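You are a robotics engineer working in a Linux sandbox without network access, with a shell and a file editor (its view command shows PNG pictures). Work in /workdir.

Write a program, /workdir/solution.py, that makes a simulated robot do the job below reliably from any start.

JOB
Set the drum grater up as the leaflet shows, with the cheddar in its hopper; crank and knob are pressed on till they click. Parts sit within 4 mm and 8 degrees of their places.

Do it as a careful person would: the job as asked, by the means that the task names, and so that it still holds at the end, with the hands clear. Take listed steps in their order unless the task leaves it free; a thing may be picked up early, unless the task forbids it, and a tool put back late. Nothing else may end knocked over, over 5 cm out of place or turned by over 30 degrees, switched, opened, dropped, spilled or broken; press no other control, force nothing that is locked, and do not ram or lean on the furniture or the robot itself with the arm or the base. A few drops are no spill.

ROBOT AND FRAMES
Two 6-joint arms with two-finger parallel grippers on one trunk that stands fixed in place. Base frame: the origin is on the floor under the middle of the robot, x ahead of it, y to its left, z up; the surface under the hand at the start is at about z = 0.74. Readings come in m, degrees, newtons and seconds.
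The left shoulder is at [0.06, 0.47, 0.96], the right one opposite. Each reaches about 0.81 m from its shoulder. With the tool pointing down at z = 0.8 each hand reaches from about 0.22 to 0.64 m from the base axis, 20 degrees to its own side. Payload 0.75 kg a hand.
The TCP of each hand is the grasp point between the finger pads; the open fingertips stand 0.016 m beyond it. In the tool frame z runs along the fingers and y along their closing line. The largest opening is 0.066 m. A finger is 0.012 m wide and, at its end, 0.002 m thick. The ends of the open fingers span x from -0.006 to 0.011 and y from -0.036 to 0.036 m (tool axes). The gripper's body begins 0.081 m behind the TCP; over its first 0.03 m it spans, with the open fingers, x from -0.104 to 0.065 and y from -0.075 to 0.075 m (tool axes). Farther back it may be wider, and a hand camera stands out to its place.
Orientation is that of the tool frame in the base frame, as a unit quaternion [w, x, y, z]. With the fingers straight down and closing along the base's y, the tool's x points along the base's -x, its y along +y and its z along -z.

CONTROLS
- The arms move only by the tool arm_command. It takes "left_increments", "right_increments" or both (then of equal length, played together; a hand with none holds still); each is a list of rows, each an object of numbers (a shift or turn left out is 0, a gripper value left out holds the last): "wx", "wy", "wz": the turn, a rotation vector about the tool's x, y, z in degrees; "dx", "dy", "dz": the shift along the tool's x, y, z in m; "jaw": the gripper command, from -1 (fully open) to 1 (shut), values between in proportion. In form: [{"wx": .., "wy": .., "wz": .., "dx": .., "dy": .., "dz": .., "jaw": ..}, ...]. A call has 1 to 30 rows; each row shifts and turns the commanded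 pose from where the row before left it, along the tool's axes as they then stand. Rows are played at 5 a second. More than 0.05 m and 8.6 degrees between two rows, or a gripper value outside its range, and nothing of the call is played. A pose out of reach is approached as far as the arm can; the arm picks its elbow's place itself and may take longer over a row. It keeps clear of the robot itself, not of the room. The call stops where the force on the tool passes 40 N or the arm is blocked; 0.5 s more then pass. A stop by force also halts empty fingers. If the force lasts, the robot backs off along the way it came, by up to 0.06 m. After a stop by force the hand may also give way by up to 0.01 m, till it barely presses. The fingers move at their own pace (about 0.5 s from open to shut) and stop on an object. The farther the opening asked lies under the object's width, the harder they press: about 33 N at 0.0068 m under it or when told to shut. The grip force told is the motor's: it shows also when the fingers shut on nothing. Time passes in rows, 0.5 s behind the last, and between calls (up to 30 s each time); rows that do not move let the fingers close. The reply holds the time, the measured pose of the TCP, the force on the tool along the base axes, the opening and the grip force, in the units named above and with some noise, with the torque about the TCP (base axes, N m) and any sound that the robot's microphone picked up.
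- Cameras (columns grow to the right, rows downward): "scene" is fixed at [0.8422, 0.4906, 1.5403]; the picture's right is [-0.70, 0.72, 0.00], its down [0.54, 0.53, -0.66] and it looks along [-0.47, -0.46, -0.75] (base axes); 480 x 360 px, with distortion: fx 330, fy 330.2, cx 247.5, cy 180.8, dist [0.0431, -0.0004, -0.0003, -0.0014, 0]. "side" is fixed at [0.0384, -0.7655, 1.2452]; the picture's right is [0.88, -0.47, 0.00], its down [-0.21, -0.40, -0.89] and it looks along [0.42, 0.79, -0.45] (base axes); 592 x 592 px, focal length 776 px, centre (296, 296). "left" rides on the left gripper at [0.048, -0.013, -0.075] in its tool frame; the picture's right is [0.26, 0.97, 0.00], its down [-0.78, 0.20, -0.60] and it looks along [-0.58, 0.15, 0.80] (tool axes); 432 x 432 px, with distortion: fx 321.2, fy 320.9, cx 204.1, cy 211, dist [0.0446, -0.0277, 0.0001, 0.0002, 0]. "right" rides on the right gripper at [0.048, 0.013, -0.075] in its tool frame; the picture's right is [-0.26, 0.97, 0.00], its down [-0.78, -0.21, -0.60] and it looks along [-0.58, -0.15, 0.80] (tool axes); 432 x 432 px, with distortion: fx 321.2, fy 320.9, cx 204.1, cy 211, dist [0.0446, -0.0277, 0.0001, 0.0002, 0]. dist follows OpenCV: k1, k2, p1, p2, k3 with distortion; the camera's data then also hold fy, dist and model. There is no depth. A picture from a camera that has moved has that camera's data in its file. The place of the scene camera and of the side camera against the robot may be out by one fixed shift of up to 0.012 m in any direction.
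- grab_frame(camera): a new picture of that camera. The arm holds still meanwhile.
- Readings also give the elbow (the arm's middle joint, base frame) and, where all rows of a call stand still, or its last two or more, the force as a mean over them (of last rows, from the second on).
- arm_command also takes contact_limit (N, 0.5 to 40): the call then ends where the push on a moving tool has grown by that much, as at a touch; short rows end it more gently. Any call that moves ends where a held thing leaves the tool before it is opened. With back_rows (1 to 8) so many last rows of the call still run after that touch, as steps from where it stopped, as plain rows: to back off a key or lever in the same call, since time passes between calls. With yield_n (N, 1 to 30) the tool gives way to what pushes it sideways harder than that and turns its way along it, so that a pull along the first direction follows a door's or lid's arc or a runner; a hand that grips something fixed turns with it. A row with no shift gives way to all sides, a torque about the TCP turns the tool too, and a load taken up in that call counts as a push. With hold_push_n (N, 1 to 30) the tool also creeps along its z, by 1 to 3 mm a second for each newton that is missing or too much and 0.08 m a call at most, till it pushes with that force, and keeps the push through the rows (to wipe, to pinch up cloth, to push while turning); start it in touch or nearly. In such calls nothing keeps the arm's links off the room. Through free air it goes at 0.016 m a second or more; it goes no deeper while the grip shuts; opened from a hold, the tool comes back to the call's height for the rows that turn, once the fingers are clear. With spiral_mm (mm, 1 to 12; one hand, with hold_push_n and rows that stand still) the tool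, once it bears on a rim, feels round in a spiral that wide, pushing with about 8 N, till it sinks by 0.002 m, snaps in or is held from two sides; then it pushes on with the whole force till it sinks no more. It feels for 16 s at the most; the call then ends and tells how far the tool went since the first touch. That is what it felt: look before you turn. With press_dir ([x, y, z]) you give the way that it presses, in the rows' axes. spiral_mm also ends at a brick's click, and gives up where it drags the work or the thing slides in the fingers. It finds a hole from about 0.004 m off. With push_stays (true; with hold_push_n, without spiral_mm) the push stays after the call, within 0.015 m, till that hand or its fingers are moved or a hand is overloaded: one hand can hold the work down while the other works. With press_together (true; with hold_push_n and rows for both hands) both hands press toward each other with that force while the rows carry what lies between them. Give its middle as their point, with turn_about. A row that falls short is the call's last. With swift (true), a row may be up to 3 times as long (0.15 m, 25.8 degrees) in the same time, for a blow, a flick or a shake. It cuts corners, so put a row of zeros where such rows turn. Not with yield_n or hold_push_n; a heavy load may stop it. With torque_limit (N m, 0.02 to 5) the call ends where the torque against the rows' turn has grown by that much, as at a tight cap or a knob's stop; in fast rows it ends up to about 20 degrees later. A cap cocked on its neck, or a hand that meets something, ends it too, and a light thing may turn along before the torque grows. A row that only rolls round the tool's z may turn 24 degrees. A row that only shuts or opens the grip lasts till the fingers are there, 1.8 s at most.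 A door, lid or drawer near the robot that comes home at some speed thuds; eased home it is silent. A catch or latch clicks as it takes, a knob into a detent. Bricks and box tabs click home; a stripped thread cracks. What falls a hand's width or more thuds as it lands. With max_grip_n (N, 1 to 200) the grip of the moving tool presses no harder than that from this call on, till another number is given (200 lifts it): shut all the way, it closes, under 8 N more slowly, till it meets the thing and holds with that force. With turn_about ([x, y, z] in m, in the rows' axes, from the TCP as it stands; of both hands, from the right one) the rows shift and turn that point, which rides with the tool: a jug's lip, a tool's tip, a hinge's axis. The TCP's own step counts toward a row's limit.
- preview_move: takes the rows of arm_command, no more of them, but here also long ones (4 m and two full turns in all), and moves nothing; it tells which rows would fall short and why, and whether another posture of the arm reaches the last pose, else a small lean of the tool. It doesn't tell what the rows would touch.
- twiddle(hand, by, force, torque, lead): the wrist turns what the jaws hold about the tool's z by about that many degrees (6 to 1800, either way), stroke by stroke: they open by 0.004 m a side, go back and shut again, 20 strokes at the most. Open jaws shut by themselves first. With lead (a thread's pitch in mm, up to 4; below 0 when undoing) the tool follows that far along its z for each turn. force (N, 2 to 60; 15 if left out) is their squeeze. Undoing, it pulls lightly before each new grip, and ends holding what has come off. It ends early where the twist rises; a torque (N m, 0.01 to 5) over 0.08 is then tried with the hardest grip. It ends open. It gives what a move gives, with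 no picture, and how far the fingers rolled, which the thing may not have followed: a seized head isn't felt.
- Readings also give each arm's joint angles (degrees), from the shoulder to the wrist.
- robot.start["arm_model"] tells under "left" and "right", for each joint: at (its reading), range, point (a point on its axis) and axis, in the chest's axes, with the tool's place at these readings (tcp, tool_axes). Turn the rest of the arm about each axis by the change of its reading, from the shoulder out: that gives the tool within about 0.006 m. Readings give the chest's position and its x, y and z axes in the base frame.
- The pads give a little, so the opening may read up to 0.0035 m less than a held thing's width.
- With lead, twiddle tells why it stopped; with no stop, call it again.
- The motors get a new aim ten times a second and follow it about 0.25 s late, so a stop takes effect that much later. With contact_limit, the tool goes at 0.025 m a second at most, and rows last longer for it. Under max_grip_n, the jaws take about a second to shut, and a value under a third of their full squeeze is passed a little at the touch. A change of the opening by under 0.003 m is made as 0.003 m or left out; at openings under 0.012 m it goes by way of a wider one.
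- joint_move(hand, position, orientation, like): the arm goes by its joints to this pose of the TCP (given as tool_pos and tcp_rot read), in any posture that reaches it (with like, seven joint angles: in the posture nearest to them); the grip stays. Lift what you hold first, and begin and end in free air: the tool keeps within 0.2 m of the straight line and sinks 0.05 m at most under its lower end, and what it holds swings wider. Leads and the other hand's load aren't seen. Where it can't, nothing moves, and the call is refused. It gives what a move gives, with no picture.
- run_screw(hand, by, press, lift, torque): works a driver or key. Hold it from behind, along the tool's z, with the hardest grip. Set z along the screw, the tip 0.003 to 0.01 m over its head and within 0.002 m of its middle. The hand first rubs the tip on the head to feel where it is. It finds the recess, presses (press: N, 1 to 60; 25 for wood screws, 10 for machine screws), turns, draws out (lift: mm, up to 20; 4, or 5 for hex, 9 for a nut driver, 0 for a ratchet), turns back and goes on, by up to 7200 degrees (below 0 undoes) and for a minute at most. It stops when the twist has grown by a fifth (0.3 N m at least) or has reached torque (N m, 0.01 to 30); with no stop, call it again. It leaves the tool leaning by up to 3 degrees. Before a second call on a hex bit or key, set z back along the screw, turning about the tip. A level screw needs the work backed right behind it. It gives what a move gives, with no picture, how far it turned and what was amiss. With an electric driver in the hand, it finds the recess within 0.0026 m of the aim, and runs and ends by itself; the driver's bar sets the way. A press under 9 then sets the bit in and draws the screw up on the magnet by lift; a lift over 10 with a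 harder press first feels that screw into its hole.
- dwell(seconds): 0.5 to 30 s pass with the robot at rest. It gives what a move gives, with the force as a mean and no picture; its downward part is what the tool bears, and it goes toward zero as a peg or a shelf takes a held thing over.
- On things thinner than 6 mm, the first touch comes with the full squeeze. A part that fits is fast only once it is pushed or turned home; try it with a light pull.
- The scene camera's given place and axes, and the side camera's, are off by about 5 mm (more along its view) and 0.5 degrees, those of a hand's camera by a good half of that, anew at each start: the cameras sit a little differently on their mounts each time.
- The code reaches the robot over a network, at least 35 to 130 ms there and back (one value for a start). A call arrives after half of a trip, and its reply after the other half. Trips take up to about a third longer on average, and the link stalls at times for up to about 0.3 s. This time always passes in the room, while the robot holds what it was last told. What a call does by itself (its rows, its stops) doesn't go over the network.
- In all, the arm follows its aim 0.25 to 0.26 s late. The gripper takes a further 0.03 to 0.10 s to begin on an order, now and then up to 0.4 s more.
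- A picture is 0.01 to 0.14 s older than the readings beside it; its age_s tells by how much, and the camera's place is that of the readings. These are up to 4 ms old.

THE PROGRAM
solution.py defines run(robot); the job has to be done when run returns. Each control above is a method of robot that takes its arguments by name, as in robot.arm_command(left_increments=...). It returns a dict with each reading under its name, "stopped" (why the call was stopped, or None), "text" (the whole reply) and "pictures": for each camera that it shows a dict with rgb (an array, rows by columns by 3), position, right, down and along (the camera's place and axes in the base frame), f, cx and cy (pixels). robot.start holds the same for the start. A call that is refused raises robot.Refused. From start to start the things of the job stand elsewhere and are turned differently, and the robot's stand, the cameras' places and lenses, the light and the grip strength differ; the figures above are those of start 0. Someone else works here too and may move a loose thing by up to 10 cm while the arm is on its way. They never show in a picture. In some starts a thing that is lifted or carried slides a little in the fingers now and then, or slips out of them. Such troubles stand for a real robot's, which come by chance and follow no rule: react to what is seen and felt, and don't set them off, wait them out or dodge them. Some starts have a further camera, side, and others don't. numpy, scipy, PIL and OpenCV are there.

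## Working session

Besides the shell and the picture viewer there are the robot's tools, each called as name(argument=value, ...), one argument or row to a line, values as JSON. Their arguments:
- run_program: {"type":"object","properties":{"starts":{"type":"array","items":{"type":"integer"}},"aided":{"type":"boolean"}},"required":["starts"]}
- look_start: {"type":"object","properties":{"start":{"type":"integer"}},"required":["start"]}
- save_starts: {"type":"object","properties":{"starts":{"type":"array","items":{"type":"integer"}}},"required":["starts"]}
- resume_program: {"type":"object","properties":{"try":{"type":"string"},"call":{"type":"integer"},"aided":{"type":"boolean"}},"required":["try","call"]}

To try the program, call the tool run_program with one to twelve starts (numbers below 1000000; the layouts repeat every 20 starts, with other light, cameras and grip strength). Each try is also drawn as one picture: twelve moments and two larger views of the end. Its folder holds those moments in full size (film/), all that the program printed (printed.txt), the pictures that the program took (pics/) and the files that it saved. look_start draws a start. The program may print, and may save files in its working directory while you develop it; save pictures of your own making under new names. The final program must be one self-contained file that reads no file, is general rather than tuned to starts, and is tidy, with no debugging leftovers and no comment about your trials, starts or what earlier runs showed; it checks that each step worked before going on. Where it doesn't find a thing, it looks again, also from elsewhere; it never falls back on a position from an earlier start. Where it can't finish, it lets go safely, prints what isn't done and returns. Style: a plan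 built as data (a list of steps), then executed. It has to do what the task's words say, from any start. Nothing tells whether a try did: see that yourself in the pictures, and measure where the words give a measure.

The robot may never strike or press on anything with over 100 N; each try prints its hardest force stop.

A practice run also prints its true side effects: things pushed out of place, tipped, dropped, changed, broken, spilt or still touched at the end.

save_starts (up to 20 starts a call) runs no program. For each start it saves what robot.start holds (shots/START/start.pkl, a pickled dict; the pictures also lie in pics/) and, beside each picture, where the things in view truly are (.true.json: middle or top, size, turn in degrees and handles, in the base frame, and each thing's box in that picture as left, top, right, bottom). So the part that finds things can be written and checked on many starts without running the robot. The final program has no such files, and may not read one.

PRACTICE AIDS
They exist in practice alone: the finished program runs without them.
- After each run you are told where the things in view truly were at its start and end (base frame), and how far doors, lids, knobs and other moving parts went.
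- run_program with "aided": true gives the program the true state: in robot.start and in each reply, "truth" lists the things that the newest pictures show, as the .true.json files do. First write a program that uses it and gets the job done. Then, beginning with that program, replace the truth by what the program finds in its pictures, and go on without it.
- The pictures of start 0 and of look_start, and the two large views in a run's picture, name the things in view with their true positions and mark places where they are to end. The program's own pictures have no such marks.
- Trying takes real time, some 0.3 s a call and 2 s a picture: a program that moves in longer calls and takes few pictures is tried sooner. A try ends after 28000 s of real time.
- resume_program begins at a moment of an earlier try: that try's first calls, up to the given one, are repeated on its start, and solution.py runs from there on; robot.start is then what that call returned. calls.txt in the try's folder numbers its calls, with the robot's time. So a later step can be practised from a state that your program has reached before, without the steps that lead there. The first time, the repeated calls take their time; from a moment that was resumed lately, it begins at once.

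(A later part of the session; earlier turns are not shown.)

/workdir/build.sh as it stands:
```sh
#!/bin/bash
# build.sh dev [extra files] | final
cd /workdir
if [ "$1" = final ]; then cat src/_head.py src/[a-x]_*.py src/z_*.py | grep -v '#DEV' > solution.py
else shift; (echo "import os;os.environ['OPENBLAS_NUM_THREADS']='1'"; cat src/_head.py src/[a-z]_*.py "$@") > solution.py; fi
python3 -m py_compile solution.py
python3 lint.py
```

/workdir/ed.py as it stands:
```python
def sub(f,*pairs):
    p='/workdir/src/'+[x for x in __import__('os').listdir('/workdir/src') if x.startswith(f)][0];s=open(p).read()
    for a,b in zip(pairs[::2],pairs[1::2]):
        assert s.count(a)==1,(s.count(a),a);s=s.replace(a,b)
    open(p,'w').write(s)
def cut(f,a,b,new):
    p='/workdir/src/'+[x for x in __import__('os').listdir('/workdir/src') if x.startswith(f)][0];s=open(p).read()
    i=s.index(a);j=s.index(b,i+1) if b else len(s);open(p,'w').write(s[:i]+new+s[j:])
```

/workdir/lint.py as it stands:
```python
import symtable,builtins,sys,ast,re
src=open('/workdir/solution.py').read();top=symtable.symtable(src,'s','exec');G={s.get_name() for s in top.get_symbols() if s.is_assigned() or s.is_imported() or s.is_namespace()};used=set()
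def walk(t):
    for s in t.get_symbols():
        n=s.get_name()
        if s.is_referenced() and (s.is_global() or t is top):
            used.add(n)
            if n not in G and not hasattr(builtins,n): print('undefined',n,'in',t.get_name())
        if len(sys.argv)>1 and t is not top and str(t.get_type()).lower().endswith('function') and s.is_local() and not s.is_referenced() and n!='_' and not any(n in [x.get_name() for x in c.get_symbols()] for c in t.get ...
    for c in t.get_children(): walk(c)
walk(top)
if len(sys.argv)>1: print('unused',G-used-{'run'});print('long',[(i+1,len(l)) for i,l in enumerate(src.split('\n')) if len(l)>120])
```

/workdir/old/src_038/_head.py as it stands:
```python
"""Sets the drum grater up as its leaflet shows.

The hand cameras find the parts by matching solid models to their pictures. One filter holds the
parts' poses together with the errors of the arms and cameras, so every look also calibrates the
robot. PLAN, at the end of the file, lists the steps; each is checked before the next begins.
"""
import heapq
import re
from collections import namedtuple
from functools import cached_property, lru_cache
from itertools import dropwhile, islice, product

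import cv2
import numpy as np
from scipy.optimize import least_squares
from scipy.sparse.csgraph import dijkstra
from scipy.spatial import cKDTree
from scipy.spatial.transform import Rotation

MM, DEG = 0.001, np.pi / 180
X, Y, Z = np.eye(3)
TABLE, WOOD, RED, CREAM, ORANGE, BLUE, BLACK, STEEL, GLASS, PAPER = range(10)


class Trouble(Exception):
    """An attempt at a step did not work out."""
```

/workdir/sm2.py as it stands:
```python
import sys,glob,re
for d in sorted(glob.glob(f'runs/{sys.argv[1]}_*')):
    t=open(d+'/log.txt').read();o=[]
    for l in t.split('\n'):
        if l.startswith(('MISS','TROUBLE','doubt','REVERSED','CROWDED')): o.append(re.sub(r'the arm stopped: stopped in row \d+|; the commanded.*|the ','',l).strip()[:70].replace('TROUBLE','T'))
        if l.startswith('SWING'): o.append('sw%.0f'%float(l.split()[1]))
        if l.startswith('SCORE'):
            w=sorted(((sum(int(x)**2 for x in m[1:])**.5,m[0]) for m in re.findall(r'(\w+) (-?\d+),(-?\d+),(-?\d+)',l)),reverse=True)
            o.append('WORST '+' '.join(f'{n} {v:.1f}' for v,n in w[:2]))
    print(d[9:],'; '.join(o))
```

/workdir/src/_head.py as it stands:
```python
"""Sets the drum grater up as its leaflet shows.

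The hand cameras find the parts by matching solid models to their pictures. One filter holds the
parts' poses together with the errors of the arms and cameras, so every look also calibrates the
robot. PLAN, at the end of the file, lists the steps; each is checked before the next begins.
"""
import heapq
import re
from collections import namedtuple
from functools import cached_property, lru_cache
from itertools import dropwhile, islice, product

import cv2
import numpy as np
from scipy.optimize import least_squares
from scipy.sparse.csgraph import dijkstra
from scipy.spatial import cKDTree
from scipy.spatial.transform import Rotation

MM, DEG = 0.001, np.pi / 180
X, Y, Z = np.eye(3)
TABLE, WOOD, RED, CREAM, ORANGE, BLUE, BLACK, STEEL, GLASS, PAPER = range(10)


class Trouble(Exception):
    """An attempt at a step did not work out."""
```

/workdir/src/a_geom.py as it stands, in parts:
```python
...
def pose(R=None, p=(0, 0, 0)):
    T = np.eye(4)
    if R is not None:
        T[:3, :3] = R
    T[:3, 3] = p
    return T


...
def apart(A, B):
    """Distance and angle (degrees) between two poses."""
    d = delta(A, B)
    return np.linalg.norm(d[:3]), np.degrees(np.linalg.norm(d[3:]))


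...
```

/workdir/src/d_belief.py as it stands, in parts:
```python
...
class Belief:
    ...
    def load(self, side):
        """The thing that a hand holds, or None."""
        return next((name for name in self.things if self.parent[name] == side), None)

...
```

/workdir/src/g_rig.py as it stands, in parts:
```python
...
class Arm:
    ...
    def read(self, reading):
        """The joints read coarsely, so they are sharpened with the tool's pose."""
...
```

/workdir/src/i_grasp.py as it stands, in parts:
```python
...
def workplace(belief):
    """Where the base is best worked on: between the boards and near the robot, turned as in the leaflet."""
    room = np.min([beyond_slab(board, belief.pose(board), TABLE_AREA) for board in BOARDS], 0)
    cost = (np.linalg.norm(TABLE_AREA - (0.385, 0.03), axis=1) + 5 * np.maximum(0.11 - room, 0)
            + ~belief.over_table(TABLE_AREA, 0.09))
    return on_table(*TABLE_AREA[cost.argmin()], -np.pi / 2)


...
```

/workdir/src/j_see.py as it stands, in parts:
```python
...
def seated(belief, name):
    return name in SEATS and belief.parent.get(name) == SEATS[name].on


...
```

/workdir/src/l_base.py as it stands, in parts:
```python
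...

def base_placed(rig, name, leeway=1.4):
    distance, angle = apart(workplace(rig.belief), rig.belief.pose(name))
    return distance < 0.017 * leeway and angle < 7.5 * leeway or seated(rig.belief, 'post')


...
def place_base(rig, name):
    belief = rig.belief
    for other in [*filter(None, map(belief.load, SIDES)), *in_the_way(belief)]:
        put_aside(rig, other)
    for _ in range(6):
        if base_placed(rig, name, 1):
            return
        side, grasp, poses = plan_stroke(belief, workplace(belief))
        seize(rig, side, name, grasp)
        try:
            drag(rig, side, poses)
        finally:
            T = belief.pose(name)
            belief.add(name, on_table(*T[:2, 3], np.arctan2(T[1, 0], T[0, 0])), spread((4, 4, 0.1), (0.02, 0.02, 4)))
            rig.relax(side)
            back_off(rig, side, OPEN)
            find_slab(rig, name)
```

```bash
cd /workdir && cat > t50.py <<'E'
from dev import *
import re
for d in sorted(glob.glob('runs/03[01278]_start*')+glob.glob('runs/029_start*')):
    L=open(d+'/log.txt').read().split('\n')
    st=[l for l in L if l.startswith('stroke')]
    fs=sorted(glob.glob(d+'/*_obs_base.pk')+glob.glob(d+'/[0-9][0-9][0-9]_base.pk'))
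    out=[]
    for f in fs:
        dd,vs,TR=pickle.load(open(f,'rb'));T=dd['value']['base']
        out.append(f"{'o' if 'obs' in f else 's'}{TR['base']['yaw']:.0f}/{np.degrees(np.arctan2(T[1,0],T[0,0])):.0f}")
    print(d[5:],' '.join(out),'|',' ; '.join(' '.join(s.split()[2:4])+' '+str([round(np.hypot(*(v:=list(map(float,s.split('[')[2].strip(' ]').split())))[:2])),round(v[5])]) for s in st))
E
python3 t50.py
```

```text
029_start16 o-99/-98 s-91/-91 s-91/-91 | 5 5 [61, 8]
029_start17 o-101/-102 s-95/-96 | 8 8 [110, 11]
029_start18 o-90/-87 s-90/-89 o-90/-89 s-89/-88 | 4 4 [60, -3] ; 2 2 [20, 0]
029_start4 o89/89 s-20/-20 o-20/-20 s-78/-78 o-78/-78 s-82/-83 s-82/-82 s-82/-82 s-82/-82 s-82/-82 s-82/-82 | 23 23 [45, -179] ; 9 9 [25, -70] ; 2 2 [4, -12]
029_start6 o-70/-69 s-92/-92 | 3 3 [42, -21]
029_start9 o-92/-92 s-92/-92 | 5 5 [75, 2]
030_start0 o2/1 s-82/-82 o-82/-82 s-82/-82 | 12 12 [53, -91] ; 2 2 [10, -8]
030_start1 o-25/-24 s-89/-89 | 9 9 [113, -66]
030_start19 o-93/-93 s-92/-92 s-90/-91 o-90/-91 s-92/-92 | 4 4 [50, 3] ; 5 5 [61, 1]
030_start3 o-91/-92 s-95/-96 | 10 10 [150, 2]
030_start4 o89/89 s-18/-18 o-18/-18 s-18/-18 o-18/-18 s-83/-83 | 23 23 [44, -179] ; 9 9 [27, -72] ; 10 10 [60, -72]
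030_start9 o-92/-92 s-91/-92 | 5 5 [74, 2]
031_start22 o114/114 s-167/-166 o-167/-167 s-104/-104 o-104/-104 s-96/-95 | 20 20 [85, 160] ; 10 10 [47, 80] ; 3 3 [16, 18]
031_start24 o89/89 s108/108 o108/108 s-122/-122 o-122/-122 s-104/-105 o-104/-105 s-101/-101 o-101/-101 s-101/-101 o-101/-101 s-101/-101 o-101/-101 s-101/-101 o-101/-101 s-100/-100 o-100/-100 s-100/-100 o-100/-100 s-100/-100 o-100/-100 s-93/-93 s-93/-94 | 23 23 [44, -182] ; 21 21 [36, 165] ; 5 5 [14, 35] ; 3 3 [15, 18] ; 2 2 [14, 15] ; 2 2 [14, 15] ; 2 2 [14, 15] ; 2 2 [14, 14] ; 2 2 [13, 14] ; 2 2 [13, 14] ; 2 2 [13, 13]
031_start25 o-89/-89 s-95/-95 | 9 9 [121, -2]
031_start26 o-70/-69 s-93/-93 | 4 4 [39, -24]
031_start27 o-46/-46 s-81/-80 o-81/-80 s-84/-83 | 6 6 [36, -48] ; 2 2 [3, -13]
031_start28 o-88/-88 s-97/-97 | 11 11 [151, -3]
031_start31 o96/96 s161/161 o161/160 s-135/-134 o-135/-134 s-101/-101 o-101/-101 s-92/-92 | 23 23 [119, 178] ; 15 15 [76, 113] ; 6 6 [33, 47] ; 2 2 [12, 15]
031_start35 o-74/-74 s-97/-98 o-97/-98 s-91/-92 | 8 8 [108, -19] ; 2 2 [6, 12]
032_start29 o-92/-92 s-88/-88 | 5 5 [74, 5]
032_start30 o-105/-105 s-88/-88 | 6 6 [86, 18]
032_start32 o-99/-99 s-91/-91 | 8 8 [106, 11]
032_start33 o-95/-95 s-90/-91 | 6 6 [83, 9]
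032_start34 o-103/-102 s-92/-91 s-94/-94 | 8 8 [114, 14]
032_start36 o-99/-98 s-99/-99 o-99/-99 s-88/-88 | 5 5 [65, 13] ; 7 7 [99, 12]
032_start37 o-101/-101 s-92/-93 | 8 8 [110, 14]
032_start44 o89/89 s108/108 o109/108 s109/109 o109/109 s166/166 o166/166 s-97/-97 | 24 24 [44, -185] ; 22 22 [36, 170] ; 21 21 [60, 167] ; 14 14 [34, 112]
037_start46 o-70/-69 s-96/-96 | 4 4 [39, -28]
037_start47 o-46/-46 s-85/-85 | 7 7 [37, -52]
037_start48 o-88/-88 s-97/-97 | 11 11 [151, -3]
037_start49 o-92/-92 s-89/-89 | 5 5 [74, 5]
037_start50 o-105/-105 s-88/-88 | 6 6 [77, 19]
037_start51 o96/96 s161/161 o161/161 s-129/-128 o-129/-129 s-95/-95 s-96/-94 | 23 23 [118, 176] ; 15 15 [73, 113] ; 6 6 [27, 47]
037_start52 o-99/-98 s-90/-90 | 8 8 [106, 11]
037_start53 o-95/-96 s-92/-92 | 6 6 [83, 9]
038_start54 o-103/-102 s-92/-91 s-91/-91 o-91/-91 s-88/-88 | 8 8 [120, 14] ; 3 3 [45, 2]
038_start55 o-74/-74 s-95/-95 s-95/-96 | 8 8 [108, -18]
038_start56 o-99/-98 s-87/-86 | 5 5 [61, 13]
038_start57 o-101/-101 s-94/-95 | 8 8 [110, 14]
038_start58 o-88/-87 s-98/-97 | 4 4 [59, -9]
038_start59 o-93/-93 s-88/-88 | 5 5 [63, 8]
038_start60 o2/1 s-80/-81 o-80/-81 s-87/-88 | 13 13 [53, -97] ; 3 3 [6, -22]
038_start61 o-25/-24 s-91/-91 | 9 9 [113, -68]
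```

```bash
cd /workdir && cat > e.py <<'E'
from ed import *
sub('l_', """def base_placed(rig, name, leeway=1.4):
    distance, angle = apart(workplace(rig.belief), rig.belief.pose(name))
    return distance < 0.017 * leeway and angle < 7.5 * leeway or seated(rig.belief, 'post')
""", """def base_placed(rig, name, leeway=(0.024, 7.5)):
    off = np.array(apart(workplace(rig.belief), rig.belief.pose(name)))
    return np.all(off < leeway) or seated(rig.belief, 'post')
""", "base_placed(rig, name, 1)", "base_placed(rig, name, (0.017, 5.5))")
E
python3 e.py && ./build.sh dev
```

```text
(no output)
```

run_program(
  starts=[62,63,64,65,68,76,78,75],
  aided=true,
)

```text
start 62: the program ran to its end; ended at 1102 s after 529 calls; force stops 0; side effects: none; picture: runs/040_start62/film.png
truly, at the start (base frame, m): grater base middle [0.464, 0.001, 0.757], turned 114.0 degrees; grater post middle [0.329, -0.398, 0.791], turned 10.0 degrees; grater barrel middle [0.408, 0.212, 0.798], turned -22.0 degrees; grating drum middle [0.364, 0.353, 0.779], turned 84.0 degrees; grater hopper middle [0.489, -0.289, 0.778], turned -16.0 degrees; cheddar block middle [0.559, -0.359, 0.756], turned -96.0 degrees; grater pusher middle [0.405, -0.313, 0.782], turned -164.0 degrees; small blue bowl middle [0.479, 0.356, 0.775], turned -96.0 degrees; grater crank middle [0.329, -0.191, 0.764], turned 7.0 degrees; grater knob middle [0.326, -0.274, 0.764], turned 7.0 degrees; prep board middle [0.392, -0.275, 0.746], turned -83.0 degrees; prep board middle [0.417, 0.3, 0.75], turned -96.0 degrees; grater leaflet middle [0.666, -0.041, 0.873], turned -89.0 degrees
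truly, at the end (base frame, m): grater base middle [0.381, 0.025, 0.757], turned -95.0 degrees; grater post middle [0.377, -0.015, 0.791], turned -96.0 degrees; grater barrel middle [0.377, -0.019, 0.86], turned -97.0 degrees; grating drum middle [0.377, -0.019, 0.863], turned 12.0 degrees; grater hopper middle [0.378, -0.015, 0.922], turned -97.0 degrees; cheddar block middle [0.379, -0.014, 0.909], turned -97.0 degrees; grater pusher middle [0.379, -0.014, 0.96], turned 83.0 degrees; small blue bowl middle [0.385, 0.062, 0.775], turned 47.0 degrees; grater crank middle [0.371, -0.074, 0.832], turned 10.0 degrees; grater knob middle [0.37, -0.085, 0.801], turned 173.0 degrees; prep board middle [0.417, 0.3, 0.75], turned -96.0 degrees; prep board middle [0.392, -0.275, 0.746], turned -83.0 degrees
Trouble: the bowl has shifted in the fingers
Trouble: the arm stopped: stopped in row 7 (right hand): the held thing left the tool; the commanded pose is now the measured one
The grater is set up.

start 63: the program ran to its end; ended at 908 s after 449 calls; force stops 0; side effects: none; picture: runs/040_start63/film.png
truly, at the start (base frame, m): grater base middle [0.533, -0.054, 0.757], turned -91.0 degrees; grater post middle [0.423, -0.448, 0.791], turned 127.0 degrees; grater barrel middle [0.421, 0.112, 0.798], turned -48.0 degrees; grating drum middle [0.411, 0.249, 0.779], turned 90.0 degrees; grater hopper middle [0.554, -0.422, 0.778], turned -117.0 degrees; cheddar block middle [0.363, -0.374, 0.773], turned 132.0 degrees; grater pusher middle [0.463, -0.348, 0.782], turned -72.0 degrees; small blue bowl middle [0.539, 0.24, 0.775], turned 175.0 degrees; grater crank middle [0.421, -0.226, 0.764], turned -5.0 degrees; grater knob middle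 [0.401, -0.306, 0.764], turned -5.0 degrees; prep board middle [0.469, 0.2, 0.75], turned -90.0 degrees; prep board middle [0.466, -0.32, 0.746], turned -95.0 degrees; grater leaflet middle [0.718, -0.015, 0.873], turned -87.0 degrees
truly, at the end (base frame, m): grater base middle [0.396, -0.053, 0.757], turned -94.0 degrees; grater post middle [0.394, -0.094, 0.791], turned -94.0 degrees; grater barrel middle [0.393, -0.097, 0.86], turned -95.0 degrees; grating drum middle [0.393, -0.098, 0.863], turned 172.0 degrees; grater hopper middle [0.394, -0.093, 0.922], turned -5.0 degrees; cheddar block middle [0.395, -0.093, 0.909], turned 85.0 degrees; grater pusher middle [0.395, -0.093, 0.96], turned 175.0 degrees; small blue bowl middle [0.4, -0.016, 0.775], turned 149.0 degrees; grater crank middle [0.388, -0.153, 0.832], turned 172.0 degrees; grater knob middle [0.386, -0.164, 0.801], turned -5.0 degrees; prep board middle [0.466, -0.32, 0.746], turned -95.0 degrees
The grater is set up.

start 64: the program ran to its end; ended at 970 s after 488 calls; force stops 0; side effects: none; picture: runs/040_start64/film.png
truly, at the start (base frame, m): grater base middle [0.415, 0.054, 0.757], turned 89.0 degrees; grater post middle [0.437, -0.096, 0.791], turned -36.0 degrees; grater barrel middle [0.299, 0.28, 0.798], turned -101.0 degrees; grating drum middle [0.297, 0.434, 0.779], turned 83.0 degrees; grater hopper middle [0.454, -0.237, 0.778], turned 18.0 degrees; cheddar block middle [0.355, -0.218, 0.773], turned 173.0 degrees; grater pusher middle [0.323, -0.302, 0.782], turned 36.0 degrees; small blue bowl middle [0.446, 0.338, 0.775], turned 127.0 degrees; grater crank middle [0.296, -0.126, 0.764], turned 0.0 degrees; grater knob middle [0.282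, -0.208, 0.764], turned 0.0 degrees; prep board middle [0.348, -0.217, 0.746], turned -90.0 degrees; grater leaflet middle [0.622, 0.001, 0.873], turned -85.0 degrees
truly, at the end (base frame, m): grater base middle [0.387, 0.031, 0.757], turned -93.0 degrees; grater post middle [0.385, -0.009, 0.791], turned -3.0 degrees; grater barrel middle [0.385, -0.012, 0.86], turned -94.0 degrees; grating drum middle [0.385, -0.013, 0.863], turned 168.0 degrees; grater hopper middle [0.385, -0.008, 0.922], turned 177.0 degrees; cheddar block middle [0.383, -0.007, 0.909], turned 88.0 degrees; grater pusher middle [0.385, -0.008, 0.96], turned -93.0 degrees; small blue bowl middle [0.389, 0.07, 0.775], turned -134.0 degrees; grater crank middle [0.381, -0.068, 0.832], turned 167.0 degrees; grater knob middle [0.38, -0.08, 0.801], turned -4.0 degrees; prep board middle [0.349, 0.379, 0.75], turned -97.0 degrees; prep board middle [0.348, -0.217, 0.746], turned -90.0 degrees
Trouble: the way is out of reach
Trouble: the base is no longer where it was
The grater is set up.

start 65: the program ran to its end; ended at 959 s after 465 calls; force stops 0; side effects: none; picture: runs/040_start65/film.png
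truly, at the start (base frame, m): grater base middle [0.506, 0.056, 0.757], turned -89.0 degrees; grater post middle [0.478, -0.121, 0.791], turned -80.0 degrees; grater barrel middle [0.442, 0.279, 0.798], turned 105.0 degrees; grating drum middle [0.421, 0.427, 0.779], turned 76.0 degrees; grater hopper middle [0.588, -0.227, 0.771], turned 60.0 degrees; cheddar block middle [0.355, -0.284, 0.773], turned 162.0 degrees; grater pusher middle [0.523, -0.303, 0.782], turned -52.0 degrees; small blue bowl middle [0.552, 0.239, 0.775], turned -108.0 degrees; grater crank middle [0.382, -0.137, 0.764], turned 4.0 degrees; grater knob middle [0.375, -0.219, 0.764], turned 4.0 degrees; prep board middle [0.441, -0.223, 0.746], turned -86.0 degrees
truly, at the end (base frame, m): grater base middle [0.391, 0.029, 0.757], turned -91.0 degrees; grater post middle [0.391, -0.011, 0.791], turned -1.0 degrees; grater barrel middle [0.391, -0.015, 0.86], turned -91.0 degrees; grating drum middle [0.391, -0.015, 0.863], turned 2.0 degrees; grater hopper middle [0.39, -0.011, 0.922], turned 89.0 degrees; cheddar block middle [0.392, -0.011, 0.909], turned 0.0 degrees; grater pusher middle [0.392, -0.011, 0.96], turned -91.0 degrees; small blue bowl middle [0.392, 0.066, 0.775], turned -159.0 degrees; grater crank middle [0.391, -0.071, 0.832], turned 2.0 degrees; grater knob middle [0.391, -0.083, 0.801], turned 0.0 degrees; prep board middle [0.466, 0.366, 0.75], turned -104.0 degrees; prep board middle [0.441, -0.223, 0.746], turned -86.0 degrees
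The grater is set up.

start 68: the program ran to its end; ended at 987 s after 483 calls; force stops 0; side effects: none; picture: runs/040_start68/film.png
truly, at the start (base frame, m): grater base middle [0.531, 0.049, 0.757], turned -88.0 degrees; grater post middle [0.549, -0.119, 0.791], turned -112.0 degrees; grater barrel middle [0.542, 0.209, 0.798], turned -22.0 degrees; grating drum middle [0.379, 0.343, 0.779], turned 91.0 degrees; grater hopper middle [0.483, -0.213, 0.778], turned -174.0 degrees; cheddar block middle [0.352, -0.286, 0.773], turned 90.0 degrees; grater pusher middle [0.624, -0.233, 0.761], turned -177.0 degrees; small blue bowl middle [0.529, 0.399, 0.775], turned 39.0 degrees; grater crank middle [0.389, -0.138, 0.764], turned 1.0 degrees; grater knob middle [0.377, -0.219, 0.764], turned 1.0 degrees; prep board middle [0.443, -0.227, 0.746], turned -89.0 degrees; prep board middle [0.438, 0.296, 0.75], turned -89.0 degrees
truly, at the end (base frame, m): grater base middle [0.377, 0.014, 0.757], turned -91.0 degrees; grater post middle [0.376, -0.026, 0.791], turned -91.0 degrees; grater barrel middle [0.377, -0.03, 0.86], turned -91.0 degrees; grating drum middle [0.376, -0.03, 0.863], turned 173.0 degrees; grater hopper middle [0.377, -0.025, 0.922], turned 89.0 degrees; cheddar block middle [0.375, -0.023, 0.909], turned -1.0 degrees; grater pusher middle [0.376, -0.025, 0.96], turned 179.0 degrees; small blue bowl middle [0.378, 0.052, 0.775], turned -128.0 degrees; grater crank middle [0.375, -0.085, 0.832], turned 174.0 degrees; grater knob middle [0.375, -0.097, 0.801], turned -1.0 degrees; prep board middle [0.438, 0.296, 0.75], turned -89.0 degrees; prep board middle [0.443, -0.227, 0.746], turned -89.0 degrees
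The grater is set up.

start 76: the program ran to its end; ended at 1037 s after 494 calls; force stops 0; side effects: none; picture: runs/040_start76/film.png
truly, at the start (base frame, m): grater base middle [0.427, 0.108, 0.757], turned -99.0 degrees; grater post middle [0.35, -0.006, 0.756], turned -79.0 degrees; grater barrel middle [0.376, 0.307, 0.798], turned 16.0 degrees; grating drum middle [0.335, 0.463, 0.779], turned 81.0 degrees; grater hopper middle [0.419, -0.166, 0.778], turned 27.0 degrees; cheddar block middle [0.44, -0.221, 0.773], turned -74.0 degrees; grater pusher middle [0.513, -0.262, 0.782], turned 100.0 degrees; small blue bowl middle [0.465, 0.51, 0.775], turned -91.0 degrees; grater crank middle [0.318, -0.117, 0.764], turned 15.0 degrees; grater knob middle [0.327, -0.199, 0.764], turned 15.0 degrees; prep board middle [0.393, -0.191, 0.746], turned -75.0 degrees; grater leaflet middle [0.674, 0.034, 0.873], turned -85.0 degrees; prep board middle [0.385, 0.407, 0.75], turned -99.0 degrees
truly, at the end (base frame, m): grater base middle [0.39, 0.063, 0.757], turned -87.0 degrees; grater post middle [0.393, 0.023, 0.791], turned 94.0 degrees; grater barrel middle [0.393, 0.019, 0.86], turned -87.0 degrees; grating drum middle [0.393, 0.02, 0.863], turned 4.0 degrees; grater hopper middle [0.394, 0.024, 0.922], turned 3.0 degrees; cheddar block middle [0.392, 0.023, 0.909], turned 93.0 degrees; grater pusher middle [0.394, 0.023, 0.96], turned -87.0 degrees; small blue bowl middle [0.389, 0.1, 0.775], turned 30.0 degrees; grater crank middle [0.397, -0.035, 0.832], turned 5.0 degrees; grater knob middle [0.399, -0.047, 0.801], turned 3.0 degrees; prep board middle [0.385, 0.407, 0.75], turned -99.0 degrees; prep board middle [0.392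, -0.191, 0.746], turned -75.0 degrees
The grater is set up.

start 78: the program ran to its end; ended at 993 s after 465 calls; force stops 0; side effects: none; picture: runs/040_start78/film.png
truly, at the start (base frame, m): grater base middle [0.442, 0.078, 0.757], turned -88.0 degrees; grater post middle [0.41, -0.292, 0.791], turned -146.0 degrees; grater barrel middle [0.499, 0.291, 0.798], turned -115.0 degrees; grating drum middle [0.329, 0.452, 0.779], turned 89.0 degrees; grater hopper middle [0.39, -0.152, 0.778], turned 93.0 degrees; cheddar block middle [0.51, -0.166, 0.773], turned -120.0 degrees; grater pusher middle [0.584, -0.249, 0.761], turned 82.0 degrees; small blue bowl middle [0.474, 0.491, 0.775], turned -137.0 degrees; grater crank middle [0.346, -0.077, 0.764], turned 0.0 degrees; grater knob middle [0.333, -0.159, 0.764], turned 0.0 degrees; prep board middle [0.399, -0.167, 0.746], turned -90.0 degrees; grater leaflet middle [0.674, 0.105, 0.873], turned -90.0 degrees; prep board middle [0.386, 0.403, 0.75], turned -91.0 degrees
truly, at the end (base frame, m): grater base middle [0.372, 0.079, 0.757], turned -92.0 degrees; grater post middle [0.371, 0.039, 0.791], turned 88.0 degrees; grater barrel middle [0.371, 0.035, 0.86], turned -92.0 degrees; grating drum middle [0.371, 0.035, 0.863], turned 167.0 degrees; grater hopper middle [0.371, 0.039, 0.922], turned 88.0 degrees; cheddar block middle [0.37, 0.04, 0.909], turned -2.0 degrees; grater pusher middle [0.37, 0.04, 0.96], turned 88.0 degrees; small blue bowl middle [0.373, 0.116, 0.775], turned 171.0 degrees; grater crank middle [0.369, -0.021, 0.832], turned 145.0 degrees; grater knob middle [0.368, -0.032, 0.801], turned -2.0 degrees; prep board middle [0.386, 0.403, 0.75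], turned -91.0 degrees
Trouble: the arm stopped: stopped in row 7 (right hand): the held thing left the tool; the commanded pose is now the measured one
The grater is set up.

start 75: the program ran to its end; ended at 992 s after 493 calls; force stops 0; side effects: none; picture: runs/040_start75/film.png
truly, at the start (base frame, m): grater base middle [0.492, 0.047, 0.757], turned -74.0 degrees; grater post middle [0.433, -0.193, 0.791], turned -165.0 degrees; grater barrel middle [0.38, 0.258, 0.798], turned 102.0 degrees; grating drum middle [0.394, 0.38, 0.779], turned 82.0 degrees; grater hopper middle [0.523, -0.297, 0.778], turned 165.0 degrees; cheddar block middle [0.428, -0.26, 0.773], turned -178.0 degrees; grater pusher middle [0.448, -0.321, 0.782], turned 93.0 degrees; small blue bowl middle [0.567, 0.441, 0.775], turned 171.0 degrees; grater crank middle [0.371, -0.145, 0.764], turned 5.0 degrees; grater knob middle [0.365, -0.227, 0.764], turned 5.0 degrees; prep board middle [0.432, -0.23, 0.746], turned -85.0 degrees
truly, at the end (base frame, m): grater base middle [0.382, 0.029, 0.757], turned -95.0 degrees; grater post middle [0.379, -0.011, 0.791], turned -95.0 degrees; grater barrel middle [0.378, -0.015, 0.86], turned -95.0 degrees; grating drum middle [0.378, -0.015, 0.863], turned 5.0 degrees; grater hopper middle [0.379, -0.01, 0.922], turned -5.0 degrees; cheddar block middle [0.38, -0.01, 0.909], turned -5.0 degrees; grater pusher middle [0.379, -0.01, 0.96], turned -5.0 degrees; small blue bowl middle [0.386, 0.066, 0.775], turned 121.0 degrees; grater crank middle [0.373, -0.07, 0.832], turned 164.0 degrees; grater knob middle [0.372, -0.082, 0.801], turned -5.0 degrees; prep board middle [0.445, 0.325, 0.75], turned -98.0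 degrees; prep board middle [0.432, -0.23, 0.746], turned -85.0 degrees
The grater is set up.
```

```bash
cd /workdir && python3 sm2.py 040 | cut -c1-330; grep -n "TROUBLE" -B7 runs/040_start64/log.txt | cut -c1-200 | head -30
```

```text
start62 T 128 bowl has shifted in fingers; sw0; doubt pusher; T 457  (right hand): held thing left tool; WORST knob 1.7 pusher 1.4
start63 MISS drum 1; REVERSED; sw5; sw-2; WORST knob 2.2 pusher 2.0
start64 T 42 way is out of reach; T 45 base is no longer where it was; doubt base; sw2; sw-0; WORST cheddar 2.8 knob 1.4
start65 MISS drum 1; sw1; WORST crank 2.4 knob 2.2
start68 MISS drum 1; sw4; sw-1; WORST cheddar 3.2 hopper 1.4
start75 MISS drum 1; sw7; sw-0; WORST cheddar 1.4 bowl 1.4
start76 doubt pusher; doubt pusher; sw2; WORST knob 3.3 crank 2.4
start78 sw4; sw-0; T 391  (right hand): held thing left tool; WORST pusher 1.4 drum 1.4
37-   drag [-33.15 -22.48  -0.     0.    -0.   155.21] [-0.38  0.16 -0.31] [ 0.19 -0.16  0.43  0.49 -0.13  2.88] [-19.69  14.48   0.41  -3.62  -5.     2.39] [2.4 0.5 0.7]
38-   drag [-32.74 -21.99  -0.     0.    -0.   149.95] [-0.54  0.05 -0.25] [ 0.23 -0.12  0.37  0.63 -0.02  3.19] [-17.42  10.46   0.57  -2.55  -4.2    2.75] [-2.4  8.1  0.6]
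39-   drag [-32.14 -21.36  -0.     0.    -0.   146.16] [-0.48  0.17 -0.19] [ 0.33 -0.18  0.47  0.88 -0.01  3.58] [-21.74  13.54   1.27  -3.4   -4.93   3.15] [ 4.9 -0.5  0.2]
40-  bearings left board:0.80/10 bowl:0.79/29 left:0.95/36 HL 9.00
41-  track base 0.72/152 rival 0.73 [0.66 0.73] [-4.5  -0.51 -0.   -0.    0.   -7.68] [0.51 0.13]
42-  likeness base 1.51
43- slab base[ 2.  -0.8  1.6] tilt 0.0/0
44:TROUBLE 42 the way is out of reach 
45-== state base call 43 t 109.9 cpu 47 wall 245
46-stroke left 22 22 [-0.06  0.16 -0.98] [-27.64 -20.85   0.     0.     0.   168.47]
47-  bearings right board:0.86/11 post:0.91/21 left:0.90/38 HL 9.00
48-  track base 0.18/203 rival 0.21 [-0.13 -0.03] [-0.95  0.11 -0.02 -0.   -0.   -0.33] [4.39 0.34]
49-  likeness base 0.38
50- observe 45 ['left'] lost ['base'] base[ 48.  -58.7   1.6] tilt 0.0/0
51:TROUBLE 45 the base is no longer where it was 
```

```bash
cd /workdir && ./build.sh final && python3 lint2.py; grep -n "say(\|DEV\|dev_\|open(\|pickle\|truth" solution.py; wc solution.py; head -30 solution.py; cp -r src old/src_041
```

```text
defs []
attrs set()
globals set()
imports []
  2573  15876 127305 solution.py
"""Sets the drum grater up as its leaflet shows.

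The hand cameras find the parts by matching solid models to their pictures. One filter holds the
parts' poses together with the errors of the arms and cameras, so every look also calibrates the
robot. PLAN, at the end of the file, lists the steps; each is checked before the next begins.
"""
import heapq
import re
from collections import namedtuple
from functools import cached_property, lru_cache
from itertools import dropwhile, islice, product

import cv2
import numpy as np
from scipy.optimize import least_squares
from scipy.sparse.csgraph import dijkstra
from scipy.spatial import cKDTree
from scipy.spatial.transform import Rotation

MM, DEG = 0.001, np.pi / 180
X, Y, Z = np.eye(3)
TABLE, WOOD, RED, CREAM, ORANGE, BLUE, BLACK, STEEL, GLASS, PAPER = range(10)


class Trouble(Exception):
    """An attempt at a step did not work out."""


# ---------------------------------------------------------------- poses
```

run_program(
  starts=[108,109,110,111,112,113,114,115],
)

```text
start 108: the program ran to its end; ended at 1087 s after 471 calls; force stops 0; side effects: none; picture: runs/041_start108/film.png
truly, at the start (base frame, m): grater base middle [0.531, 0.049, 0.757], turned -88.0 degrees; grater post middle [0.549, -0.119, 0.791], turned -112.0 degrees; grater barrel middle [0.542, 0.209, 0.798], turned -22.0 degrees; grating drum middle [0.379, 0.342, 0.779], turned 91.0 degrees; grater hopper middle [0.483, -0.213, 0.778], turned -174.0 degrees; cheddar block middle [0.352, -0.286, 0.773], turned 90.0 degrees; grater pusher middle [0.624, -0.233, 0.761], turned -177.0 degrees; small blue bowl middle [0.53, 0.399, 0.775], turned 39.0 degrees; grater crank middle [0.389, -0.138, 0.764], turned 1.0 degrees; grater knob middle [0.377, -0.22, 0.764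], turned 1.0 degrees; prep board middle [0.443, -0.227, 0.746], turned -89.0 degrees; prep board middle [0.438, 0.296, 0.75], turned -89.0 degrees; grater leaflet middle [0.719, 0.078, 0.873], turned -85.0 degrees
truly, at the end (base frame, m): grater base middle [0.378, 0.024, 0.757], turned -91.0 degrees; grater post middle [0.377, -0.015, 0.791], turned -92.0 degrees; grater barrel middle [0.378, -0.019, 0.86], turned -92.0 degrees; grating drum middle [0.378, -0.019, 0.863], turned 168.0 degrees; grater hopper middle [0.378, -0.015, 0.922], turned -2.0 degrees; cheddar block middle [0.379, -0.015, 0.909], turned -5.0 degrees; grater pusher middle [0.379, -0.015, 0.96], turned 178.0 degrees; small blue bowl middle [0.378, 0.063, 0.775], turned 13.0 degrees; grater crank middle [0.375, -0.074, 0.832], turned 172.0 degrees; grater knob middle [0.374, -0.086, 0.801], turned 7.0 degrees; prep board middle [0.438, 0.296, 0.75], turned -89.0 degrees; prep board middle [0.444, -0.227, 0.746], turned -89.0 degrees
The grater is set up.

start 109: the program ran to its end; ended at 1023 s after 434 calls; force stops 0; side effects: none; picture: runs/041_start109/film.png
truly, at the start (base frame, m): grater base middle [0.462, -0.04, 0.757], turned -92.0 degrees; grater post middle [0.432, -0.202, 0.791], turned -82.0 degrees; grater barrel middle [0.483, 0.23, 0.798], turned 82.0 degrees; grating drum middle [0.356, 0.272, 0.779], turned 89.0 degrees; grater hopper middle [0.495, -0.325, 0.778], turned -19.0 degrees; cheddar block middle [0.395, -0.352, 0.773], turned -22.0 degrees; grater pusher middle [0.454, -0.403, 0.782], turned -92.0 degrees; small blue bowl middle [0.358, 0.14, 0.775], turned 74.0 degrees; grater crank middle [0.341, -0.217, 0.764],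 turned -2.0 degrees; grater knob middle [0.325, -0.298, 0.764], turned -2.0 degrees; prep board middle [0.391, -0.309, 0.746], turned -92.0 degrees; prep board middle [0.414, 0.224, 0.75], turned -91.0 degrees; grater leaflet middle [0.666, -0.033, 0.873], turned -86.0 degrees
truly, at the end (base frame, m): grater base middle [0.394, -0.023, 0.757], turned -88.0 degrees; grater post middle [0.395, -0.064, 0.791], turned 1.0 degrees; grater barrel middle [0.396, -0.068, 0.86], turned -88.0 degrees; grating drum middle [0.396, -0.067, 0.863], turned 177.0 degrees; grater hopper middle [0.396, -0.064, 0.922], turned -88.0 degrees; cheddar block middle [0.396, -0.063, 0.909], turned -177.0 degrees; grater pusher middle [0.395, -0.064, 0.96], turned -178.0 degrees; small blue bowl middle [0.394, 0.014, 0.775], turned -125.0 degrees; grater crank middle [0.397, -0.123, 0.832], turned 177.0 degrees; grater knob middle [0.397, -0.135, 0.801], turned -179.0 degrees; prep board middle [0.391, -0.309, 0.746], turned -92.0 degrees; prep board middle [0.414, 0.224, 0.75], turned -91.0 degrees
The grater is set up.

start 110: the program ran to its end; ended at 1323 s after 563 calls; force stops 0; side effects: none; picture: runs/041_start110/film.png
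truly, at the start (base frame, m): grater base middle [0.463, 0.153, 0.757], turned -105.0 degrees; grater post middle [0.549, -0.023, 0.762], turned -90.0 degrees; grater barrel middle [0.39, 0.32, 0.798], turned -21.0 degrees; grating drum middle [0.324, 0.475, 0.779], turned 84.0 degrees; grater hopper middle [0.444, -0.142, 0.778], turned 59.0 degrees; cheddar block middle [0.341, -0.18, 0.773], turned -44.0 degrees; grater pusher middle [0.456, -0.219, 0.782], turned -92.0 degrees; small blue bowl middle [0.484, 0.535, 0.775], turned -73.0 degrees; grater crank middle [0.343, -0.034, 0.764], turned -2.0 degrees; grater knob middle [0.327, -0.115, 0.764], turned -2.0 degrees; prep board middle [0.393, -0.125, 0.746], turned -92.0 degrees; grater leaflet middle [0.675, 0.155, 0.873], turned -90.0 degrees; prep board middle [0.376, 0.421, 0.75], turned -96.0 degrees
truly, at the end (base frame, m): grater base middle [0.403, 0.122, 0.757], turned -87.0 degrees; grater post middle [0.405, 0.082, 0.791], turned 2.0 degrees; grater barrel middle [0.406, 0.078, 0.86], turned -88.0 degrees; grating drum middle [0.406, 0.079, 0.863], turned 3.0 degrees; grater hopper middle [0.405, 0.082, 0.922], turned -178.0 degrees; cheddar block middle [0.404, 0.08, 0.909], turned 92.0 degrees; grater pusher middle [0.404, 0.083, 0.96], turned -88.0 degrees; small blue bowl middle [0.401, 0.159, 0.775], turned -129.0 degrees; grater crank middle [0.408, 0.024, 0.832], turned 4.0 degrees; grater knob middle [0.409, 0.012, 0.801], turned 2.0 degrees; prep board middle [0.377, 0.421, 0.75], turned -96.0 degrees
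Trouble: the arm stopped: stopped in row 8 (left hand): the held thing left the tool; the commanded pose is now the measured one
Trouble: the barrel has shifted in the fingers
The grater is set up.

start 111: the program ran to its end; ended at 1048 s after 466 calls; force stops 0; side effects: none; picture: runs/041_start111/film.png
truly, at the start (base frame, m): grater base middle [0.499, 0.042, 0.757], turned 96.0 degrees; grater post middle [0.499, -0.196, 0.791], turned 134.0 degrees; grater barrel middle [0.366, 0.243, 0.798], turned -81.0 degrees; grating drum middle [0.39, 0.371, 0.779], turned 83.0 degrees; grater hopper middle [0.475, -0.279, 0.778], turned 105.0 degrees; cheddar block middle [0.347, -0.3, 0.773], turned 130.0 degrees; grater pusher middle [0.624, -0.306, 0.761], turned 57.0 degrees; small blue bowl middle [0.543, 0.451, 0.772], turned 144.0 degrees; grater crank middle [0.396, -0.127, 0.764], turned 0.0 degrees; grater knob middle [0.383, -0.209, 0.764], turned 0.0 degrees; prep board middle [0.449, -0.217, 0.746], turned -90.0 degrees; prep board middle [0.441, 0.316, 0.75], turned -97.0 degrees; grater leaflet middle [0.72, 0.039, 0.873], turned -91.0 degrees
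truly, at the end (base frame, m): grater base middle [0.391, 0.027, 0.757], turned -90.0 degrees; grater post middle [0.391, -0.013, 0.791], turned 180.0 degrees; grater barrel middle [0.391, -0.017, 0.86], turned -92.0 degrees; grating drum middle [0.391, -0.017, 0.863], turned 1.0 degrees; grater hopper middle [0.391, -0.012, 0.922], turned -2.0 degrees; cheddar block middle [0.39, -0.014, 0.909], turned -1.0 degrees; grater pusher middle [0.389, -0.012, 0.96], turned 88.0 degrees; small blue bowl middle [0.392, 0.065, 0.775], turned -10.0 degrees; grater crank middle [0.39, -0.073, 0.832], turned 2.0 degrees; grater knob middle [0.39, -0.084, 0.801], turned -1.0 degrees; prep board middle [0.441, 0.316, 0.75], turned -97.0 degrees; prep board middle [0.449, -0.217, 0.746], turned -90.0 degrees
The grater is set up.

start 112: the program ran to its end; ended at 1050 s after 446 calls; force stops 0; side effects: none; picture: runs/041_start112/film.png
truly, at the start (base frame, m): grater base middle [0.481, 0.009, 0.757], turned -99.0 degrees; grater post middle [0.484, -0.102, 0.763], turned 175.0 degrees; grater barrel middle [0.398, 0.393, 0.798], turned -176.0 degrees; grating drum middle [0.304, 0.318, 0.779], turned 93.0 degrees; grater hopper middle [0.469, -0.355, 0.778], turned 61.0 degrees; cheddar block middle [0.317, -0.317, 0.773], turned 114.0 degrees; grater pusher middle [0.389, -0.371, 0.782], turned 8.0 degrees; small blue bowl middle [0.318, 0.165, 0.775], turned -179.0 degrees; grater crank middle [0.349, -0.173, 0.764], turned -5.0 degrees; grater knob middle [0.33, -0.253, 0.764], turned -5.0 degrees; prep board middle [0.364, 0.273, 0.75], turned -87.0 degrees; prep board middle [0.395, -0.267, 0.746], turned -95.0 degrees; grater leaflet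 middle [0.673, 0.016, 0.873], turned -93.0 degrees
truly, at the end (base frame, m): grater base middle [0.383, 0.028, 0.757], turned -91.0 degrees; grater post middle [0.383, -0.012, 0.791], turned 179.0 degrees; grater barrel middle [0.383, -0.016, 0.86], turned -92.0 degrees; grating drum middle [0.383, -0.017, 0.863], turned 177.0 degrees; grater hopper middle [0.383, -0.012, 0.922], turned -1.0 degrees; cheddar block middle [0.381, -0.01, 0.909], turned -1.0 degrees; grater pusher middle [0.382, -0.011, 0.96], turned -91.0 degrees; small blue bowl middle [0.384, 0.065, 0.775], turned -30.0 degrees; grater crank middle [0.38, -0.072, 0.832], turned 177.0 degrees; grater knob middle [0.378, -0.084, 0.801], turned -1.0 degrees; prep board middle [0.364, 0.273, 0.75], turned -87.0 degrees; prep board middle [0.394, -0.268, 0.746], turned -95.0 degrees
The grater is set up.

start 113: the program ran to its end; ended at 1073 s after 480 calls; force stops 0; side effects: none; picture: runs/041_start113/film.png
truly, at the start (base frame, m): grater base middle [0.458, 0.113, 0.757], turned -95.0 degrees; grater post middle [0.538, 0.004, 0.756], turned -128.0 degrees; grater barrel middle [0.377, 0.312, 0.798], turned -73.0 degrees; grating drum middle [0.295, 0.426, 0.779], turned 90.0 degrees; grater hopper middle [0.403, -0.162, 0.778], turned 126.0 degrees; cheddar block middle [0.306, -0.233, 0.773], turned -7.0 degrees; grater pusher middle [0.465, -0.259, 0.782], turned -90.0 degrees; small blue bowl middle [0.427, 0.495, 0.775], turned -27.0 degrees; grater crank middle [0.346, -0.077, 0.764], turned 0.0 degrees; grater knob middle [0.333, -0.159, 0.764], turned 0.0 degrees; prep board middle [0.399, -0.167, 0.746], turned -90.0 degrees; prep board middle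 [0.353, 0.378, 0.75], turned -90.0 degrees; grater leaflet middle [0.672, 0.105, 0.873], turned -90.0 degrees
truly, at the end (base frame, m): grater base middle [0.391, 0.083, 0.757], turned -92.0 degrees; grater post middle [0.391, 0.043, 0.791], turned -92.0 degrees; grater barrel middle [0.391, 0.039, 0.86], turned -92.0 degrees; grating drum middle [0.391, 0.039, 0.863], turned 0.0 degrees; grater hopper middle [0.391, 0.043, 0.922], turned -92.0 degrees; cheddar block middle [0.392, 0.045, 0.909], turned 180.0 degrees; grater pusher middle [0.393, 0.044, 0.96], turned 88.0 degrees; small blue bowl middle [0.393, 0.12, 0.775], turned 68.0 degrees; grater crank middle [0.39, -0.017, 0.832], turned 0.0 degrees; grater knob middle [0.391, -0.028, 0.801], turned -1.0 degrees; prep board middle [0.353, 0.378, 0.75], turned -90.0 degrees
The grater is set up.

start 114: the program ran to its end; ended at 938 s after 410 calls; force stops 0; side effects: none; picture: runs/041_start114/film.png
truly, at the start (base frame, m): grater base middle [0.478, 0.089, 0.757], turned -103.0 degrees; grater post middle [0.434, -0.109, 0.791], turned 127.0 degrees; grater barrel middle [0.504, 0.318, 0.798], turned -142.0 degrees; grating drum middle [0.351, 0.434, 0.779], turned 83.0 degrees; grater hopper middle [0.527, -0.159, 0.775], turned -136.0 degrees; cheddar block middle [0.431, -0.195, 0.773], turned -58.0 degrees; grater pusher middle [0.445, -0.258, 0.782], turned -91.0 degrees; small blue bowl middle [0.366, 0.293, 0.775], turned -56.0 degrees; grater crank middle [0.341, -0.084, 0.764], turned 4.0 degrees; grater knob middle [0.334, -0.167, 0.764], turned 4.0 degrees; prep board middle [0.401, -0.17, 0.746], turned -86.0 degrees; prep board middle [0.402,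 0.379, 0.75], turned -97.0 degrees; grater leaflet middle [0.671, 0.1, 0.873], turned -92.0 degrees
truly, at the end (base frame, m): grater base middle [0.376, 0.074, 0.757], turned -92.0 degrees; grater post middle [0.375, 0.034, 0.791], turned 178.0 degrees; grater barrel middle [0.375, 0.03, 0.86], turned -92.0 degrees; grating drum middle [0.375, 0.03, 0.863], turned 48.0 degrees; grater hopper middle [0.375, 0.034, 0.922], turned -92.0 degrees; cheddar block middle [0.376, 0.034, 0.909], turned 88.0 degrees; grater pusher middle [0.376, 0.033, 0.96], turned 88.0 degrees; small blue bowl middle [0.378, 0.111, 0.775], turned 93.0 degrees; grater crank middle [0.372, -0.025, 0.832], turned 14.0 degrees; grater knob middle [0.372, -0.037, 0.801], turned -2.0 degrees; prep board middle [0.402, 0.379, 0.75], turned -97.0 degrees
The grater is set up.

start 115: the program ran to its end; ended at 1102 s after 482 calls; force stops 0; side effects: none; picture: runs/041_start115/film.png
truly, at the start (base frame, m): grater base middle [0.492, 0.047, 0.757], turned -74.0 degrees; grater post middle [0.433, -0.193, 0.791], turned -165.0 degrees; grater barrel middle [0.38, 0.258, 0.798], turned 102.0 degrees; grating drum middle [0.394, 0.38, 0.779], turned 82.0 degrees; grater hopper middle [0.523, -0.297, 0.778], turned 165.0 degrees; cheddar block middle [0.428, -0.26, 0.773], turned -178.0 degrees; grater pusher middle [0.448, -0.321, 0.782], turned 93.0 degrees; small blue bowl middle [0.567, 0.441, 0.775], turned 171.0 degrees; grater crank middle [0.371, -0.145, 0.764], turned 5.0 degrees; grater knob middle [0.365, -0.227, 0.764], turned 5.0 degrees; prep board middle [0.432, -0.23, 0.746], turned -85.0 degrees; prep board middle [0.445, 0.325, 0.75],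 turned -98.0 degrees; grater leaflet middle [0.725, 0.108, 0.873], turned -87.0 degrees
truly, at the end (base frame, m): grater base middle [0.379, 0.028, 0.757], turned -94.0 degrees; grater post middle [0.376, -0.011, 0.791], turned 86.0 degrees; grater barrel middle [0.376, -0.016, 0.86], turned -94.0 degrees; grating drum middle [0.376, -0.016, 0.863], turned 5.0 degrees; grater hopper middle [0.376, -0.011, 0.922], turned -4.0 degrees; cheddar block middle [0.377, -0.011, 0.909], turned -4.0 degrees; grater pusher middle [0.378, -0.011, 0.96], turned -4.0 degrees; small blue bowl middle [0.381, 0.067, 0.775], turned 132.0 degrees; grater crank middle [0.372, -0.071, 0.832], turned 91.0 degrees; grater knob middle [0.371, -0.083, 0.801], turned 176.0 degrees; prep board middle [0.445, 0.325, 0.75], turned -98.0 degrees; prep board middle [0.432, -0.23, 0.746], turned -85.0 degrees
The grater is set up.
```

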